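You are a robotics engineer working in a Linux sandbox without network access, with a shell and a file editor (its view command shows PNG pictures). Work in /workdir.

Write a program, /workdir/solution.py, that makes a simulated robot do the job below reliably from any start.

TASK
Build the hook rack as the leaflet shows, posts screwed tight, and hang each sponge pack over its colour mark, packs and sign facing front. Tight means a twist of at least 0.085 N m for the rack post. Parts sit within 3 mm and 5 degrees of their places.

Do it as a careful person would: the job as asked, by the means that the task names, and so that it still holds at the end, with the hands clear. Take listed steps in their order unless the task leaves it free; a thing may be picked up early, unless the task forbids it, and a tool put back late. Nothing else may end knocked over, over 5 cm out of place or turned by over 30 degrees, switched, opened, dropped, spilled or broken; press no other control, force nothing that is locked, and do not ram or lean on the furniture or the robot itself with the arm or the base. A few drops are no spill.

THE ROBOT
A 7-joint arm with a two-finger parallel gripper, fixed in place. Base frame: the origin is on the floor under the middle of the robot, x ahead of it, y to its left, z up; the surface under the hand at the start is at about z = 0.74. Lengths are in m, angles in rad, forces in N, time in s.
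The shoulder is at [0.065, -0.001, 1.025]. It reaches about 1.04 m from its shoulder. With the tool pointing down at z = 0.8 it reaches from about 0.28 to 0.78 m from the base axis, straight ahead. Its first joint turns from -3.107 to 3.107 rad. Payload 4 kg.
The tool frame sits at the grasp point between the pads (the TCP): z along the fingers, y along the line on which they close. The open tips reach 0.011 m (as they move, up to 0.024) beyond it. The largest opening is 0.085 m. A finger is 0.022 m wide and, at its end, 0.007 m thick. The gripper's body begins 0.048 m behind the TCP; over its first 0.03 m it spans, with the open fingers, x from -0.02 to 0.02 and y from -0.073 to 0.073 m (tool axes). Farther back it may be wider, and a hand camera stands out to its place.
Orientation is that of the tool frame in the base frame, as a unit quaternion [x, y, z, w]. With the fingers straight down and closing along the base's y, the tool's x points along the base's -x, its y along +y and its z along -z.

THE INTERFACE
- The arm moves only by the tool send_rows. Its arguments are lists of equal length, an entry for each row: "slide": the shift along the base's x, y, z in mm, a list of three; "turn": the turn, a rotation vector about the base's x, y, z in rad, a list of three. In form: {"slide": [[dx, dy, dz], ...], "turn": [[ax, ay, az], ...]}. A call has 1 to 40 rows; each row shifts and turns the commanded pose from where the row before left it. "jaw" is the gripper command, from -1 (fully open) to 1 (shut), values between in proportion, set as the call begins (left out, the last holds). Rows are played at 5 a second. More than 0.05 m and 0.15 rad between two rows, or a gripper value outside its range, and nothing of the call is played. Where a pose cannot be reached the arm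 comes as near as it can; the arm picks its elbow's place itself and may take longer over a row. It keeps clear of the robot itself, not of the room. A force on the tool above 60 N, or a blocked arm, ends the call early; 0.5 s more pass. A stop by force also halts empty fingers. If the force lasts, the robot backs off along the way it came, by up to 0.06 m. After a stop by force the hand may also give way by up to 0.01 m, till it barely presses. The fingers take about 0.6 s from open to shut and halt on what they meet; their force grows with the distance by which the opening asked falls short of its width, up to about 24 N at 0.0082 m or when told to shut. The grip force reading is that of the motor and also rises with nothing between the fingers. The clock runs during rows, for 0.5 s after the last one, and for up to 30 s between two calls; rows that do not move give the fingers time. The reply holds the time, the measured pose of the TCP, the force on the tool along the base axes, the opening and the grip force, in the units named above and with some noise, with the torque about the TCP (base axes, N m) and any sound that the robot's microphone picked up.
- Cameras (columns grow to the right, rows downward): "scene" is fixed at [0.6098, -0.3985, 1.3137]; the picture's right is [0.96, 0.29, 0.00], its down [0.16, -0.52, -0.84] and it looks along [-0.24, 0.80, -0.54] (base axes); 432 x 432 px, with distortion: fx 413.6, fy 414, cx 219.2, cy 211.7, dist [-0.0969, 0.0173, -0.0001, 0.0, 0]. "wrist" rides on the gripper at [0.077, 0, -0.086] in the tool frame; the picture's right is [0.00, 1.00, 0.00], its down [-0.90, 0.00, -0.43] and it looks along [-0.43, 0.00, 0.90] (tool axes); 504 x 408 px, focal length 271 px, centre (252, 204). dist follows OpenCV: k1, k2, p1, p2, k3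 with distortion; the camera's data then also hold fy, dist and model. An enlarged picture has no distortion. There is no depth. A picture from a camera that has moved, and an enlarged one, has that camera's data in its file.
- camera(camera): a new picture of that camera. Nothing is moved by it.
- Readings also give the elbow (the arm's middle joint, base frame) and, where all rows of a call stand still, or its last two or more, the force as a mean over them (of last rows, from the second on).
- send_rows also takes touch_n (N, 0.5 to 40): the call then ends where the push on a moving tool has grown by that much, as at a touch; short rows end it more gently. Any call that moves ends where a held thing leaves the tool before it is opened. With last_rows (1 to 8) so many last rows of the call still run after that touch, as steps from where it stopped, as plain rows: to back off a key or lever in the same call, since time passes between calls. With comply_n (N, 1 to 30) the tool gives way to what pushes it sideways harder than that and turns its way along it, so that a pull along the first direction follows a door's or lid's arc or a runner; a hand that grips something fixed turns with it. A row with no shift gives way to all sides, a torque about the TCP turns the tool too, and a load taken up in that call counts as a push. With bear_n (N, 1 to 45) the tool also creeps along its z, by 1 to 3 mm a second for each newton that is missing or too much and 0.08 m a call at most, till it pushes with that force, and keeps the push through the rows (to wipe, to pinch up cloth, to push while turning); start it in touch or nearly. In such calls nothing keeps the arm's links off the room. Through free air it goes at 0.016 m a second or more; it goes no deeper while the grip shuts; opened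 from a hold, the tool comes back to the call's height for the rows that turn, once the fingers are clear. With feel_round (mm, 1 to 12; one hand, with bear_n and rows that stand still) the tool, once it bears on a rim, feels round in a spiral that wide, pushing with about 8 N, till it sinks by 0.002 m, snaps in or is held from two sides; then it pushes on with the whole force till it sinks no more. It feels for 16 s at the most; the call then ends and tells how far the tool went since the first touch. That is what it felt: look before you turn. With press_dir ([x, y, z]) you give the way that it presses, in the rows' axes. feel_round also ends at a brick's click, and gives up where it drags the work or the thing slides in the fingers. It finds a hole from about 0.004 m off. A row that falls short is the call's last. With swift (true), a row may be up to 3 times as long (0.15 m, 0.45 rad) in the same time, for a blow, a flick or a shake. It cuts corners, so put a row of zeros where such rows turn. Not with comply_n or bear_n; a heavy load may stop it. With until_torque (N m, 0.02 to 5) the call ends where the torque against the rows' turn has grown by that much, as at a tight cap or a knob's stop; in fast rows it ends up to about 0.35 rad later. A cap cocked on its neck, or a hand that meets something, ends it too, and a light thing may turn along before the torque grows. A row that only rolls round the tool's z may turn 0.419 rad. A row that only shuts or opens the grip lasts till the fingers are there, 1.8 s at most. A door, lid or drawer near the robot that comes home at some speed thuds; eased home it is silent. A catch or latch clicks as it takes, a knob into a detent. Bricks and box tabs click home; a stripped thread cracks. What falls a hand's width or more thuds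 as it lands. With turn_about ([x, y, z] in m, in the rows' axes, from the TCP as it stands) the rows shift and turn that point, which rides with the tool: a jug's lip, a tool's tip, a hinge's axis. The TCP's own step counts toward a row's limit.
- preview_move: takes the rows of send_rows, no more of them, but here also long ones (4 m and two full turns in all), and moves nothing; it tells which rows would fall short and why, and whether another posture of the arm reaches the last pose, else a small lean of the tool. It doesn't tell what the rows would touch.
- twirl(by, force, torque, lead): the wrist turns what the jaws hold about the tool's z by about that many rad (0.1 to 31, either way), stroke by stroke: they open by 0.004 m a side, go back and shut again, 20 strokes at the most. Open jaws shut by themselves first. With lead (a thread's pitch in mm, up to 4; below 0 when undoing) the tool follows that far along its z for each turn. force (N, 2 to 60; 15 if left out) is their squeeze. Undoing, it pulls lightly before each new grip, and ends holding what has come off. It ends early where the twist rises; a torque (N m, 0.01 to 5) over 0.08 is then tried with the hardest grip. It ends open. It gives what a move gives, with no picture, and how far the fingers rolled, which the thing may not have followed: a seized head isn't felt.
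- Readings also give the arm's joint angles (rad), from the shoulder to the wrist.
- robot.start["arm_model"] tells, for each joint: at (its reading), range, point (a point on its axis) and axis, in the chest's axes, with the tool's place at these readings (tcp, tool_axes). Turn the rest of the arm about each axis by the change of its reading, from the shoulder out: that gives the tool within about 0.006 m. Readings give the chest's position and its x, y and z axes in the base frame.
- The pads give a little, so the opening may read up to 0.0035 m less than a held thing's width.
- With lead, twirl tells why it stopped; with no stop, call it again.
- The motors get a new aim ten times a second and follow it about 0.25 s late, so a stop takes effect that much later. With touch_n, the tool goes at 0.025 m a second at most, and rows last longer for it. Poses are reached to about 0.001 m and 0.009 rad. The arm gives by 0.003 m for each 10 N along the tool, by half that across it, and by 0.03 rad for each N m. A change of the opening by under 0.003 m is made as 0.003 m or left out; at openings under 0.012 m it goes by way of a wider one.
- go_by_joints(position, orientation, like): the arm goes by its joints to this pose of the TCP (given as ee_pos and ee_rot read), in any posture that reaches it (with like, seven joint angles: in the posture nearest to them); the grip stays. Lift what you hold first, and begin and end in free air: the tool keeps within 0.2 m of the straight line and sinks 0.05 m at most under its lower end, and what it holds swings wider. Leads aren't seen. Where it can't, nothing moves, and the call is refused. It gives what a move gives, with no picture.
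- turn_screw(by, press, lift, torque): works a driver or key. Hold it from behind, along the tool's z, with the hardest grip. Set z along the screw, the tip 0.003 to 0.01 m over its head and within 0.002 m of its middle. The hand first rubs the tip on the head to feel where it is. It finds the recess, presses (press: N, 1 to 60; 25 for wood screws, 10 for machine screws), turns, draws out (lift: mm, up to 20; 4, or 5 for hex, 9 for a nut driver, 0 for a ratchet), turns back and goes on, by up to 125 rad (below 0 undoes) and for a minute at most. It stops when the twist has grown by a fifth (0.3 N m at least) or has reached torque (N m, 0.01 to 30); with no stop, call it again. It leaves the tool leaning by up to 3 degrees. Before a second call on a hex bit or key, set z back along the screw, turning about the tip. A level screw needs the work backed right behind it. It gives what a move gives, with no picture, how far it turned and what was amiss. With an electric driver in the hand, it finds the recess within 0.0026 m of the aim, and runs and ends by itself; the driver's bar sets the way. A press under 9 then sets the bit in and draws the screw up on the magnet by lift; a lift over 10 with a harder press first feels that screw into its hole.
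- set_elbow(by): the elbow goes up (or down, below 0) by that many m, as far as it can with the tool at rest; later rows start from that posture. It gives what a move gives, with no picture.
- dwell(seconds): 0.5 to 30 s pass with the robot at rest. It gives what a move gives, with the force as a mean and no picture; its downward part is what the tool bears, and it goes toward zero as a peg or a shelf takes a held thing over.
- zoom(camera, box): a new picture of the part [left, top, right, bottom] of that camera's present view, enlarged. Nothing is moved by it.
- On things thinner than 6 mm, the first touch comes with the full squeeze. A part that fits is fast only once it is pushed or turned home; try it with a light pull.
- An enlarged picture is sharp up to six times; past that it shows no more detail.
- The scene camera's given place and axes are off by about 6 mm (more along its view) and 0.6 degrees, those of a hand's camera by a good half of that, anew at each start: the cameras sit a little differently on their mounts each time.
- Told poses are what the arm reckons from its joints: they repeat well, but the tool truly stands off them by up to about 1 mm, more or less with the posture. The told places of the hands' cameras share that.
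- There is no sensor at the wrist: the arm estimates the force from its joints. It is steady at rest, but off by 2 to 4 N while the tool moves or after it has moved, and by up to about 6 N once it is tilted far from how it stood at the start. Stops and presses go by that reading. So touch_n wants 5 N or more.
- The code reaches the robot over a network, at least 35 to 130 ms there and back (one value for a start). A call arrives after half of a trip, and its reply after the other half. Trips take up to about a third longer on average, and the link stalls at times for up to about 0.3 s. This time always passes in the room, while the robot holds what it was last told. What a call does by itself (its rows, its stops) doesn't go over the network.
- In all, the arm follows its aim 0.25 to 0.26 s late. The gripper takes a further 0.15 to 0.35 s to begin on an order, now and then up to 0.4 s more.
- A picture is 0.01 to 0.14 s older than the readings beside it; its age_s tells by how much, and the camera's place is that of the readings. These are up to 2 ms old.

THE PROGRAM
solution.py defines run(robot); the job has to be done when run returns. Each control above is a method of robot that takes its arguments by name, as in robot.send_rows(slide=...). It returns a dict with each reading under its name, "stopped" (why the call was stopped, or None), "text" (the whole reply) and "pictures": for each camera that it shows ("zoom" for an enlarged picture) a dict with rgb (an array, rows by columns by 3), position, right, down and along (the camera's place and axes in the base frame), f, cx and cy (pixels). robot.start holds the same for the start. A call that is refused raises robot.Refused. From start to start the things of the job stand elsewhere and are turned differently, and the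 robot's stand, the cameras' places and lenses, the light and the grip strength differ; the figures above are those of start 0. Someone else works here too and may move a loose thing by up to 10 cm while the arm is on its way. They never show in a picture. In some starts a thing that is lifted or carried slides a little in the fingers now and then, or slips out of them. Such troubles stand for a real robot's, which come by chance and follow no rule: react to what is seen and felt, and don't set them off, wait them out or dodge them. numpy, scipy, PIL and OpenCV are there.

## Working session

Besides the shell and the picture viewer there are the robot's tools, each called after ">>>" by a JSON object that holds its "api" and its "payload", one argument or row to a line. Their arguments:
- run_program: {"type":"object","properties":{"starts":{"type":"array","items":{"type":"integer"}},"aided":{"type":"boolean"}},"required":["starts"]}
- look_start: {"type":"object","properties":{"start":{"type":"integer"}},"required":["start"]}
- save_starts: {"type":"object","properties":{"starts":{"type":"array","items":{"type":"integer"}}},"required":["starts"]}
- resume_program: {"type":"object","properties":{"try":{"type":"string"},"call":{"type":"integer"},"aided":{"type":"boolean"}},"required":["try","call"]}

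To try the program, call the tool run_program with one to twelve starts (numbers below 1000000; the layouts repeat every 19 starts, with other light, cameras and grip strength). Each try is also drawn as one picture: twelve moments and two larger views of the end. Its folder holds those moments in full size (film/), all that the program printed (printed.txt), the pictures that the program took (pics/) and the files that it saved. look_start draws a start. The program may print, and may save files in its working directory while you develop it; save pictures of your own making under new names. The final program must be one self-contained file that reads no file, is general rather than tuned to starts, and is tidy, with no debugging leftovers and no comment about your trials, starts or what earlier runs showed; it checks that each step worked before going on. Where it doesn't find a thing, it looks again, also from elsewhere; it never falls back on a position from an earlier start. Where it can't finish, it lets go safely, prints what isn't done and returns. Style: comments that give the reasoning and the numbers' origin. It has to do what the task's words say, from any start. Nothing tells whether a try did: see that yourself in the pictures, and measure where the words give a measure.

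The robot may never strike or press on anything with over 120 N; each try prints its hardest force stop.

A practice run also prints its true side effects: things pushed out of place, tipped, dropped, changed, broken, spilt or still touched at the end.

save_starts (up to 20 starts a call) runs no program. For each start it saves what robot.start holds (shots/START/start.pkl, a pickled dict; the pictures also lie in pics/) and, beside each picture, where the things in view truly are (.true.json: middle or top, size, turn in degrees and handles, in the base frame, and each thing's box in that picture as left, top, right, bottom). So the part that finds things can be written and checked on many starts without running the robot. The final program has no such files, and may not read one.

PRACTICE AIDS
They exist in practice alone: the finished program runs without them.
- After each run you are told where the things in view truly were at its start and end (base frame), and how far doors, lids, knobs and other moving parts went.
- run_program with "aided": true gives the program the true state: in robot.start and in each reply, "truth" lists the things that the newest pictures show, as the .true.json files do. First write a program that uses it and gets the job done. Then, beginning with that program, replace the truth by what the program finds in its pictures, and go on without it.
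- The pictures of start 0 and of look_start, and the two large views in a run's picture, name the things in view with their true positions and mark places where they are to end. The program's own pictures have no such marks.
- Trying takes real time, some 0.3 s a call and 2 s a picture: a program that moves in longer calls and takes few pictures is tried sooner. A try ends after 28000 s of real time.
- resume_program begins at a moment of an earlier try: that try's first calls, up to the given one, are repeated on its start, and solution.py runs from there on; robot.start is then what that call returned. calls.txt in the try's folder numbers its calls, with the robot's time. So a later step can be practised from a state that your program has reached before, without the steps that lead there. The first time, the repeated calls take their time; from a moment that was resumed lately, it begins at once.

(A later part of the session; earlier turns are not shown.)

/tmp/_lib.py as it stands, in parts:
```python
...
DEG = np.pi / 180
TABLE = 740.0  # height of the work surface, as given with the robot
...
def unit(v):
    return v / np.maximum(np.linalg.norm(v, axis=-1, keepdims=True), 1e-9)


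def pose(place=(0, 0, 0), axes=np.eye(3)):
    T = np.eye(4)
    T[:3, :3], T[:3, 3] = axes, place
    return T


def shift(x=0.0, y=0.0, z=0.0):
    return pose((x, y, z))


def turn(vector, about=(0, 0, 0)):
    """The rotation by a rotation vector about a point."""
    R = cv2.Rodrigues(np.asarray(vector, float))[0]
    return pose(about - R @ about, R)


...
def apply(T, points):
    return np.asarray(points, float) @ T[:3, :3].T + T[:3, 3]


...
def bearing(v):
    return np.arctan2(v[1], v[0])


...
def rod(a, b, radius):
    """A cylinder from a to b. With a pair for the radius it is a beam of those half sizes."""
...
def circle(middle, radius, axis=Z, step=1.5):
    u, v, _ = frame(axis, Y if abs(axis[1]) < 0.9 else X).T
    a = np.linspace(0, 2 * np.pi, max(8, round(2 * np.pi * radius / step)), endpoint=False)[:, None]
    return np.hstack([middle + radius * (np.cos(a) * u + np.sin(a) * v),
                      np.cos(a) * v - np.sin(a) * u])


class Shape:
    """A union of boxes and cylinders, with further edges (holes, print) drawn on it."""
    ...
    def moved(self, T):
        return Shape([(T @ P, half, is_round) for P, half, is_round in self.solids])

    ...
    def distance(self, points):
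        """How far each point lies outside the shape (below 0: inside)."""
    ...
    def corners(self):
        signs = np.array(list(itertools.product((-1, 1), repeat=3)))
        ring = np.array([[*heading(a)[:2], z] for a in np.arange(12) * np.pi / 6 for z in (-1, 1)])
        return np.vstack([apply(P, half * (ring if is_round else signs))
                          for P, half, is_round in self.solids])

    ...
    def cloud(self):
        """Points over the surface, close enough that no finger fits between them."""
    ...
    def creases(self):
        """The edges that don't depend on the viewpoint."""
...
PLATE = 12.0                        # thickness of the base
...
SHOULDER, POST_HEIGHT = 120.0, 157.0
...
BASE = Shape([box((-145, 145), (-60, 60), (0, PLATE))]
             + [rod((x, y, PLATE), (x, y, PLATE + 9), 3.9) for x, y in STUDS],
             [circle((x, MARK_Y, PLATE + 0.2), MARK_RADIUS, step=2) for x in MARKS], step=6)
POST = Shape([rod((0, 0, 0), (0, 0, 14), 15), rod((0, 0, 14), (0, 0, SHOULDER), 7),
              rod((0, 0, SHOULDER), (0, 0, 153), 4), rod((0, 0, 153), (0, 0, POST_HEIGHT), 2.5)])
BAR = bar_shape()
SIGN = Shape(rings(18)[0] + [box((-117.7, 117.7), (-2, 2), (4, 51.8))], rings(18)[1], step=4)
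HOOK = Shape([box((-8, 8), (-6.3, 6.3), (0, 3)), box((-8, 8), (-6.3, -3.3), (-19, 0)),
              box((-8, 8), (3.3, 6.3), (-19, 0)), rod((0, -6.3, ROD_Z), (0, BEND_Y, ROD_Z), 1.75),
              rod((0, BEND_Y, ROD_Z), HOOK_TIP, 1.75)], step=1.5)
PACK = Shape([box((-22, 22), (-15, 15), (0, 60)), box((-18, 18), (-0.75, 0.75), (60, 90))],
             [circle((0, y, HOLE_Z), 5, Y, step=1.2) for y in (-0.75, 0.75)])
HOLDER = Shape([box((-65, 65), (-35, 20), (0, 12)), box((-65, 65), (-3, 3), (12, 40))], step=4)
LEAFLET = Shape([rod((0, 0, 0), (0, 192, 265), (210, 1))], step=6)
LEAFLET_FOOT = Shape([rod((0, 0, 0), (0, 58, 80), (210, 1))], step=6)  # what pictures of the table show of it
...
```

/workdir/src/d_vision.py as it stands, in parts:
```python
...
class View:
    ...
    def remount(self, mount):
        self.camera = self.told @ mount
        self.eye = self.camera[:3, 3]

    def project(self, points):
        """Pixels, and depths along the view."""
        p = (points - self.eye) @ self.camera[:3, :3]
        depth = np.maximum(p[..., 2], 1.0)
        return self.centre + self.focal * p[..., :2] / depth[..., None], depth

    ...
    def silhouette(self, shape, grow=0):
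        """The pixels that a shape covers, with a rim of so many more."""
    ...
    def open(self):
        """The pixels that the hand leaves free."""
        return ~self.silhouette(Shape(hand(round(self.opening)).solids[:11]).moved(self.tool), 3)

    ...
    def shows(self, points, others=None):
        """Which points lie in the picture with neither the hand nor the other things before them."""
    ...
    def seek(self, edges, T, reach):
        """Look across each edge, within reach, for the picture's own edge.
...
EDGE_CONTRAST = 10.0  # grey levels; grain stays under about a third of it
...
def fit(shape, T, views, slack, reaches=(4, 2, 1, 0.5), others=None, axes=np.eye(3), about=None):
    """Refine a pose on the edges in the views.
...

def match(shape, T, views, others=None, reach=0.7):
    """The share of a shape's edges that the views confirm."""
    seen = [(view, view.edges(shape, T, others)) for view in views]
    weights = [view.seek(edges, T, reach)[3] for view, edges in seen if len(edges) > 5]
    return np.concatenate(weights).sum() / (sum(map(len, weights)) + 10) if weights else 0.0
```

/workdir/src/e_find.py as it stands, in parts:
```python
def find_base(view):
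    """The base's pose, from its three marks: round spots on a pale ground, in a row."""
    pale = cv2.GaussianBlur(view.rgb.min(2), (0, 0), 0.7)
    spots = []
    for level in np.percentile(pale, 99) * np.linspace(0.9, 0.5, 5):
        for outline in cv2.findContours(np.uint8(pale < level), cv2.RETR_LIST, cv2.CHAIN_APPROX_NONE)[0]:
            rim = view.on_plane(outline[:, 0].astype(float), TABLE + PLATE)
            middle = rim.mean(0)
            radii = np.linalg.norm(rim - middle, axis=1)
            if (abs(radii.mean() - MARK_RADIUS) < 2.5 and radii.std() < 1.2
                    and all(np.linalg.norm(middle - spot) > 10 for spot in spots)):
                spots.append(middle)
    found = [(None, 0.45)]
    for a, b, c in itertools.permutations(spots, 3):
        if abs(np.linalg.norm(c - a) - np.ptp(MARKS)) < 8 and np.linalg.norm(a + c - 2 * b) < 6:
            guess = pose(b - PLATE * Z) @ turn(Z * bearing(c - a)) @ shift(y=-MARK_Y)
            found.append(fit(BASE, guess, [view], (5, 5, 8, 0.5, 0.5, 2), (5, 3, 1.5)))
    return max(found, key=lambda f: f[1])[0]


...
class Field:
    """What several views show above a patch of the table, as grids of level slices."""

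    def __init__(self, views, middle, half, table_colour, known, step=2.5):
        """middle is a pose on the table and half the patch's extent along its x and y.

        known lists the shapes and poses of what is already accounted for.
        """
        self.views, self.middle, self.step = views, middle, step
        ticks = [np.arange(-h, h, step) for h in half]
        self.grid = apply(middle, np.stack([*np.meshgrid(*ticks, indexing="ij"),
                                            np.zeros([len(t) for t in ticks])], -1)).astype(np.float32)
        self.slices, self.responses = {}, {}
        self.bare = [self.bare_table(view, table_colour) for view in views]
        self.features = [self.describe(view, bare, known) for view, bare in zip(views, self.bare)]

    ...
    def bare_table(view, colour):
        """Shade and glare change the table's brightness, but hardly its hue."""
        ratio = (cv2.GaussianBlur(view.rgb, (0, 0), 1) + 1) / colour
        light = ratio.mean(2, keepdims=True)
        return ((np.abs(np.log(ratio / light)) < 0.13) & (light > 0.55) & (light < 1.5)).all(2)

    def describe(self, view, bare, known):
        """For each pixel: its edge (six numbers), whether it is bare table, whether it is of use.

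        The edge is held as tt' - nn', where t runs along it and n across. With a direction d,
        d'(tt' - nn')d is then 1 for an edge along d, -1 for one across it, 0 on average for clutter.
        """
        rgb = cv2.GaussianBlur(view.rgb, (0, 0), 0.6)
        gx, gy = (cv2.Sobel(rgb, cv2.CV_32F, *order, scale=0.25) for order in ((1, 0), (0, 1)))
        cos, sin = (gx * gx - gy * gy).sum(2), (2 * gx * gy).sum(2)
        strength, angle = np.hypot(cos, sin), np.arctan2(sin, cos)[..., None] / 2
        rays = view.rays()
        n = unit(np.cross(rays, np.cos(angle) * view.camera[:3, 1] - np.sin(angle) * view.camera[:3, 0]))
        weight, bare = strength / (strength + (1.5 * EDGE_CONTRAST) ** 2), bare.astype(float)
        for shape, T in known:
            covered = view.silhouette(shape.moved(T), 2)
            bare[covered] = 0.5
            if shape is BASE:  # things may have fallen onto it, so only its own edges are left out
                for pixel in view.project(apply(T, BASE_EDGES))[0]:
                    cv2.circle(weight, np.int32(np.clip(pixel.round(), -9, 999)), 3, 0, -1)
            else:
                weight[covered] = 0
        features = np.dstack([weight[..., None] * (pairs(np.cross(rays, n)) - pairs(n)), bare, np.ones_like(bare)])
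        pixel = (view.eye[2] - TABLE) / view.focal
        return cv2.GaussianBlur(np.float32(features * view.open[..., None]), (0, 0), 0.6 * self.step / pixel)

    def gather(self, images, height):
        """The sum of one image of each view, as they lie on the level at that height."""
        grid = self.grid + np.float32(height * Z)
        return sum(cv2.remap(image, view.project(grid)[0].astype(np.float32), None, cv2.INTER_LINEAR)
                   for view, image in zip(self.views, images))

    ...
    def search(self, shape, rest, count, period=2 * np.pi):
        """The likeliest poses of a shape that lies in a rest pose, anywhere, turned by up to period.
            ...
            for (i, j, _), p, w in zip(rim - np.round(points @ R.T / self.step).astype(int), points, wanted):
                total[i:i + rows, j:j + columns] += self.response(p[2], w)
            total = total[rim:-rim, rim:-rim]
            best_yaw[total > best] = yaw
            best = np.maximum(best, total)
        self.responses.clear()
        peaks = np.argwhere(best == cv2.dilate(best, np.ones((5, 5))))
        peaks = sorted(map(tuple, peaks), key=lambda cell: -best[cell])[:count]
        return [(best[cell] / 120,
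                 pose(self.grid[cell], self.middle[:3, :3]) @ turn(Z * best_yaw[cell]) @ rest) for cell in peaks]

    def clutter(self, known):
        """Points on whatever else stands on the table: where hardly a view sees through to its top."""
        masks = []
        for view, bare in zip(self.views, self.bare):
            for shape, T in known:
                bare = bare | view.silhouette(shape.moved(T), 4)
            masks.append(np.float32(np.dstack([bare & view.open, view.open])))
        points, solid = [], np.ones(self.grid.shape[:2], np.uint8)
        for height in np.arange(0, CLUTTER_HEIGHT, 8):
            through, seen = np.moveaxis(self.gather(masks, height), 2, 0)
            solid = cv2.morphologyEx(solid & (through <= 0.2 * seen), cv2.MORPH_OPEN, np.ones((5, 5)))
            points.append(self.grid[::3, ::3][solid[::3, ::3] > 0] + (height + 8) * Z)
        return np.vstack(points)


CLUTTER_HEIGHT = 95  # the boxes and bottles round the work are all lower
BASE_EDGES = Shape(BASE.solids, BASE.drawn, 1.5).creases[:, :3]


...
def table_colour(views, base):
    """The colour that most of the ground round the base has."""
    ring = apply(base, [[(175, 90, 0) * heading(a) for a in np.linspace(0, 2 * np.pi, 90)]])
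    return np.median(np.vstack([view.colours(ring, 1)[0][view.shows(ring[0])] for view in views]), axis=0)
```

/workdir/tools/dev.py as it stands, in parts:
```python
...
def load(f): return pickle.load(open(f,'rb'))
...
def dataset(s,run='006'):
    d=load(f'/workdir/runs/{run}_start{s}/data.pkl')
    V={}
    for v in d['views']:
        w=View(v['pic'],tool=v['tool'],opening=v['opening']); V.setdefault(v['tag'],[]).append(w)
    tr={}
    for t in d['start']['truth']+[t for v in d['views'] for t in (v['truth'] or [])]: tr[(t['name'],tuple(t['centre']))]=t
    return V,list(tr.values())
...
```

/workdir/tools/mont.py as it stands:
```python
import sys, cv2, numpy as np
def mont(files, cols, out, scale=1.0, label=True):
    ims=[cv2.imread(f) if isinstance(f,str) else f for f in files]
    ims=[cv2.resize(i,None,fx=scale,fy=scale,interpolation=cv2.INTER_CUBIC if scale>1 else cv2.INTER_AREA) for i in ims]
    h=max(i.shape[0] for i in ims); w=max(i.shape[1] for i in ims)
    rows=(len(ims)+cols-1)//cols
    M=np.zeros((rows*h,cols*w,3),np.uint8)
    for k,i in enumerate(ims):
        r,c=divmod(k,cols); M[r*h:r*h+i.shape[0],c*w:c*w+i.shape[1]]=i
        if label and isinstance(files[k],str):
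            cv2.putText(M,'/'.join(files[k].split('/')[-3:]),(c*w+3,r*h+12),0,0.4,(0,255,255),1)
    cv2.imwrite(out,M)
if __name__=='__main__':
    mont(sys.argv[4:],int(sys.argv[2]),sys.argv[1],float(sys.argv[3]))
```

View /workdir/view/a.png

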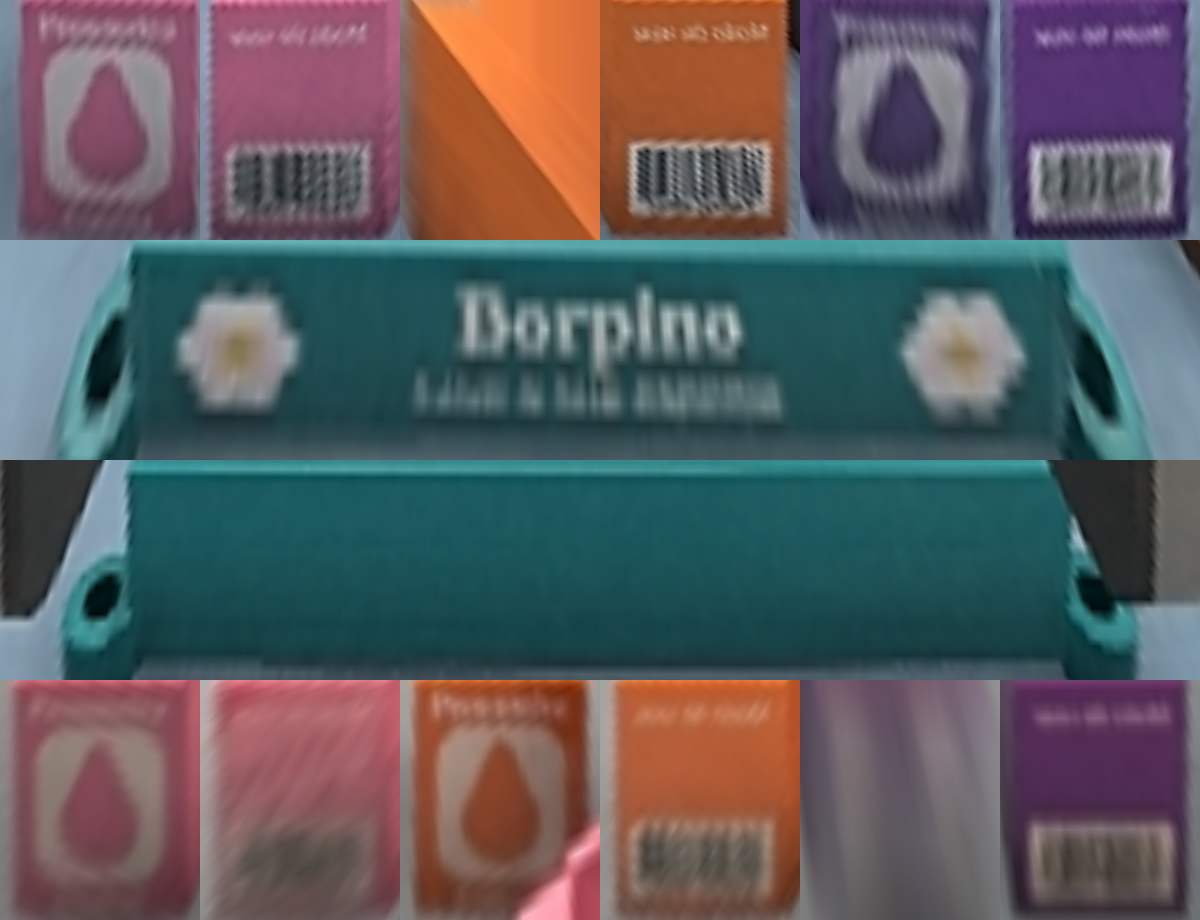

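```bash
cd /workdir && python3 - <<'E'
s=open('src/d_vision.py').read()
i=s.index('def match(')
s=s[:i]+'''def match(shape, T, views, others=None):
    """The share of a shape's edges that the views confirm, in place and in direction."""
    total, count = 0.0, 15
    for view in views:
        edges = view.edges(shape, T, others)
        if len(edges) > 5:
            points, across, offset, weight = view.seek(edges, T, 0.7)
            pixel = np.median(view.project(points)[1]) / view.focal
            ways = np.stack([across, np.cross(across, unit(points - view.eye))], 1) * max(pixel, 0.3)
            points = (points + offset[:, None] * across)[:, None]
            slope = ((view.colours(points + ways, 0.7) - view.colours(points - ways, 0.7)) ** 2).sum(2)
            total += weight @ ((slope[:, 0] - slope[:, 1]) / (slope.sum(1) + 1))
            count += len(edges)
    return total / count
'''
open('src/d_vision.py','w').write(s)
s=open('src/e_find.py').read()
s=s.replace("(light > 0.55)","(light > 0.72)").replace("(light < 1.5)","(light < 1.45)")
s=s.replace('''    def __init__(self, views, middle, half, table_colour, known, step=2.5):
        """middle is a pose on the table and half the patch's extent along its x and y.

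        known lists the shapes and poses of what is already accounted for.
        """''','''    def __init__(self, views, middle, half, table_colour, step=2.5):
        """middle is a pose on the table and half the patch's extent along its x and y."""''')
s=s.replace("self.describe(view, bare, known)","self.describe(view, bare)").replace("def describe(self, view, bare, known)","def describe(self, view, bare)")
a=s.index("        weight, bare = strength"); b=s.index("        features = np.dstack")
s=s[:a]+"        weight = strength / (strength + (1.5 * EDGE_CONTRAST) ** 2)\n"+s[b:]
s=s.replace('''    def gather(self''','''    def explain(self, shape, T, flat=False):
        """Take a known thing out of the search. Of a flat one, which may carry others, only the edges."""
        for view, features, bare in zip(self.views, self.features, self.bare):
            covered = view.silhouette(shape.moved(T), 3)
            bare |= covered
            features[covered, 6] = 0.5 * features[covered, 7]
            if flat:
                covered = np.zeros(covered.shape, np.uint8)
                for pixel in view.project(apply(T, Shape(shape.solids, shape.drawn, 2).creases[:, :3]))[0]:
                    cv2.circle(covered, np.int32(np.clip(pixel.round(), -9, 999)), 4, 1, -1)
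            features[covered > 0, :6] = 0
        self.slices.clear()

    def gather(self''')
a=s.index("    def clutter(self"); b=s.index("        points, solid = []")
s=s[:a]+'''    def clutter(self):
        """Points on whatever else stands on the table: where hardly a view sees through to its top."""
        masks = [np.float32(np.dstack([bare & view.open, view.open])) for view, bare in zip(self.views, self.bare)]
'''+s[b:]
s=s.replace("BASE_EDGES = Shape(BASE.solids, BASE.drawn, 1.5).creases[:, :3]\n","")
s=s.replace("found = [(None, 0.45)]","found = [(None, 0.35)]")
s=s.replace('''        return [(best[cell] / 120,
                 pose(self.grid[cell], self.middle[:3, :3]) @ turn(Z * best_yaw[cell]) @ rest) for cell in peaks]''','''        return [pose(self.grid[cell], self.middle[:3, :3]) @ turn(Z * best_yaw[cell]) @ rest for cell in peaks]''')
open('src/e_find.py','w').write(s)
E
cat > src/g_scene.py <<'E'


# ---------------------------------------------------------------- what is where

def resting(shape, about_x=0, about_y=0, ground=0.0):
    """The shape turned by these degrees, with its lowest point on the ground."""
    R = turn(Y * about_y * DEG) @ turn(X * about_x * DEG)
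    return shift(z=ground - apply(R, shape.corners)[:, 2].min()) @ R


class Kind:
    """A kind of part.

    rests lists the ways in which it may lie, the usual ones first, each with the turn about the
    vertical after which its edges look the same. front gives points of its printed face that are
    pale, and points that are coloured; on its back they aren't both.
    """

    def __init__(self, name, shape, rests, front=None, glint=None):
        self.name, self.shape, self.rests, self.front = name, shape, rests, front
        self.glint = glint or shape  # the edges that show best from afar
        self.middle = (shape.corners.min(0) + shape.corners.max(0)) / 2


HALF, FULL = np.pi, 2 * np.pi
POSTS = Kind("post", POST, [(resting(POST), 0), (resting(POST, 94), FULL)],
             glint=Shape([rod((0, 0, 0), (0, 0, 14), 15), rod((0, 0, 14), (0, 0, SHOULDER), 5),
                          rod((0, 0, SHOULDER), (0, 0, POST_HEIGHT), 3.2)], step=1))
BARS = Kind("bar", BAR, [(resting(BAR), HALF), (resting(BAR, 90), FULL)])
SIGNS = Kind("sign", SIGN, [(resting(SIGN), HALF), (resting(SIGN, 101), FULL)],
             front=([(x, -2, 28) for x in (-98, -82, 82, 98)], [(x, -2, 40) for x in (-62, -55, 55, 62)]))
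PACKS = Kind("pack", PACK, [(resting(PACK), HALF), (resting(PACK, 90), FULL), (resting(PACK, 0, 90), FULL)],
             front=([(x, -15, z) for x in (-11, 11) for z in (37, 42)],
                    [(x, -15, z) for x in (-3, 3) for z in (17, 20)]))
HOOKS = Kind("hook", HOOK, [(shift(z=40) @ turn(X * 3 * DEG), FULL), (resting(HOOK, 18), FULL)]
             + [(resting(HOOK, *angles, ground), FULL) for ground in (0, PLATE)
                for angles in ((4, 0), (0, 90), (0, -90), (-9, 180))])
HOLDERS = Kind("holder", HOLDER, [(resting(HOLDER), FULL)])
STOCK = ((SIGNS, 1), (BARS, 1), (PACKS, 3), (POSTS, 2), (HOOKS, 3), (HOLDERS, 1))


class Thing:
    def __init__(self, kind, T, score=1.0):
        self.kind, self.pose, self.score = kind, T, score

    @property
    def middle(self):
        return apply(self.pose, self.kind.middle)

    @property
    def solid(self):
        return self.kind.shape.moved(self.pose)

    def overlaps(self, other):
        return (other.solid.distance(apply(self.pose, self.kind.shape.cloud[::3])) < 0.5).mean() > 0.12

    def face_evidence(self, views, others):
        """Above 0 if the print is on the front of the pose, below 0 if on its back."""
        total = 0.0
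        for view, side in itertools.product(views, (1, -1)):
            points = apply(self.pose, np.array(self.kind.front) * [1, side, 1])
            squarely = -side * self.pose[:3, 1] @ unit(view.eye - self.middle)
            if squarely > 0.25 and view.shows(points.reshape(-1, 3), others).all():
                colours = view.colours(points) + 1
                pale, coloured = (1 - colours.min(2) / colours.max(2)).mean(1)
                total += side * squarely * np.clip(0.65 - pale / coloured, -0.35, 0.35)
        return total


def nearest_views(views, point, count=5):
    return sorted((v for v in views if v.shows(point[None])[0]),
                  key=lambda v: np.linalg.norm(v.eye - point) / v.focal)[:count]


def identify(field, kind, count, taken, others):
    """The best matches of a kind that don't share their place with a thing already taken."""
    found, best = [], []
    for rest, period in kind.rests:
        for T in field.search(kind.glint if period == FULL else kind.shape, rest, count + 6, period):
            views = nearest_views(field.views, apply(T, kind.middle))
            free = 6 if kind is HOOKS else 1  # hooks may lean on something
            found.append(Thing(kind, *fit(kind.shape, T, views, (3, 3, free, free, free, 3), (3, 1.5, 0.7), others)))
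        best = []
        for thing in sorted(found, key=lambda t: -t.score):
            if len(best) < count+3 and not any(thing.overlaps(t) for t in best + taken):
                best.append(thing)
    return best
E
cat > /tmp/s.py <<'E'
exec(open('/workdir/tools/dev.py').read())
CAL=load('/workdir/tools/cal.pkl')
for s in map(int,sys.argv[1:]):
    V,tr=dataset(s); m,B=CAL[s]; vs=V['sur'][:3]+V['sur'][-3:]+V['cal']
    for v in vs: v.remount(m)
    t0=time.time(); az=bearing(B[:3,3]-[60,0,0]); M=pose((*B[:2,3],TABLE))@turn(Z*az)@shift(x=-30)
    F=Field(vs,M,(330,500),table_colour(vs,B)); F.explain(BASE,B,True)
    L,q=fit(LEAFLET_FOOT,F.search(LEAFLET_FOOT,turn(-Z*135*DEG),1,np.pi/2)[0],vs,(5,5,.5,.3,.3,2),(4,2,1)); F.explain(LEAFLET,L)
    print('==',s,round(time.time()-t0,1),round(q,2),round(match(BASE,B,vs),2))
    taken=[]; others=LEAFLET.moved(L)
    for kind,n in STOCK:
        t0=time.time(); o=''; C=identify(F,kind,n,taken,others)
        for t in C:
            d=min([np.linalg.norm(t.middle-1000*np.array(u['centre'])) for u in tr if kind.name in u['name'] and 'base' not in u['name'] and (kind.name!='hook' or 'saddle' in u['name'])] or [999])
            o+=f' {t.score:.2f}'+(f'[{d:.0f}]' if d<15 else '')+(f'f{t.face_evidence(vs,others):.1f}' if kind.front and d<15 else '')
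        for t in C[:n]: taken.append(t); F.explain(kind.shape,t.pose); others=others+t.solid
        print(kind.name,round(time.time()-t0),'s',o,end=' | ')
    print()
E
(python3 /tmp/s.py 0 17 1 5 > /tmp/o1 &  python3 /tmp/s.py 6 16 3 18 > /tmp/o2; wait; cat /tmp/o1 /tmp/o2)
```

```text
== 0 2.7 0.51 0.69
sign 6 s  0.73[1]f-0.9 0.37 0.31 0.24 | bar 5 s  0.67[1] 0.27 | pack 5 s  0.59[2]f-0.2 0.56[1]f-0.2 0.55[0]f-0.5 0.33 0.29 0.25 | post 5 s  0.66[3] 0.34[1] 0.27 0.20 0.19 | hook 14 s  0.50[2] 0.49[2] 0.40[2] 0.40 0.36 0.33 | holder 2 s  0.56[2] 0.29 0.22 | 
== 17 2.9 0.59 0.82
sign 6 s  0.86[1]f-0.6 0.42 0.35 0.33 | bar 5 s  0.74[0] | pack 5 s  0.71[1]f-0.5 0.68[0]f-0.4 0.67[1]f-0.2 0.35 0.29 0.27 | post 5 s  0.72[1] 0.39[1] 0.31 0.23 0.21 | hook 13 s  0.53[2] 0.51[1] 0.51[1] 0.42 0.35 0.34 | holder 2 s  0.75[1] 0.33 0.29 0.25 | 
== 1 2.8 0.54 0.76
sign 5 s  0.84[1]f-0.8 0.36 0.33 0.19 | bar 5 s  0.69[1] | pack 5 s  0.70[1]f-0.7 0.65[2]f-0.4 0.64[1]f-0.3 0.46 0.21 0.21 | post 5 s  0.66[2] 0.46[1] 0.19 0.18 0.17 | hook 14 s  0.49[1] 0.48[1] 0.45[0] 0.40 0.38 0.38 | holder 2 s  0.71[1] 0.39 0.20 | 
== 5 2.7 0.65 0.76
sign 6 s  0.86[2]f-0.6 0.49 0.40 0.38 | bar 5 s  0.74[1] 0.57 | pack 5 s  0.72[1]f0.8 0.64[2]f0.3 0.64[1]f-0.6 0.29 0.26 0.25 | post 4 s  0.70[3] 0.60[2] 0.24 0.23 0.11 | hook 13 s  0.51[1] 0.49[2] 0.47[2] 0.40 0.39 0.37 | holder 2 s  0.70[3] 0.36 0.29 0.27 | 
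== 6 2.7 0.54 0.81
sign 6 s  0.79[1]f0.7 0.51 0.35 0.29 | bar 5 s  0.70[1] 0.49 | pack 5 s  0.70[0]f-0.3 0.70[1]f-0.4 0.69[0]f-0.5 0.46 0.29 0.27 | post 5 s  0.53[1] 0.49[1] 0.29 0.28 0.22 | hook 14 s  0.56[1] 0.53[1] 0.52[1] 0.41 0.40 0.38 | holder 2 s  0.67[1] 0.31 0.22 0.19 | 
== 16 2.8 0.49 0.79
sign 6 s  0.81[1]f-0.7 0.40 0.37 0.31 | bar 5 s  0.73[1] 0.26 0.19 | pack 5 s  0.68[1]f-0.2 0.68[1]f-1.2 0.66[1]f-0.8 0.39 0.31 0.25 | post 5 s  0.67[1] 0.37[2] 0.28 0.14 0.13 | hook 13 s  0.53[1] 0.53[1] 0.49[1] 0.41 0.35 0.35 | holder 2 s  0.63[1] 0.33 0.23 | 
== 3 2.9 0.48 0.78
sign 6 s  0.80[2]f-0.6 0.44 0.33 | bar 5 s  0.73[1] 0.21 | pack 5 s  0.72[1]f-0.4 0.72[1]f-0.6 0.68[1]f0.3 0.37 0.27 0.24 | post 5 s  0.65[2] 0.62[2] 0.32 0.23 0.17 | hook 14 s  0.49[1] 0.44[1] 0.36[2] 0.36 0.35 0.34 | holder 2 s  0.69[1] 0.28 0.25 0.22 | 
== 18 2.8 0.61 0.81
sign 6 s  0.72[1]f-0.5 0.35 0.29 0.26 | bar 5 s  0.66[1] 0.45 0.19 | pack 5 s  0.61[1]f-0.5 0.59[0]f-0.2 0.57[0]f0.6 0.33 0.33 0.26 | post 5 s  0.66[1] 0.65[1] 0.28 0.20 0.19 | hook 13 s  0.50[1] 0.50[1] 0.47[2] 0.39 0.37 0.37 | holder 2 s  0.65[1] 0.30 0.30 | 
```

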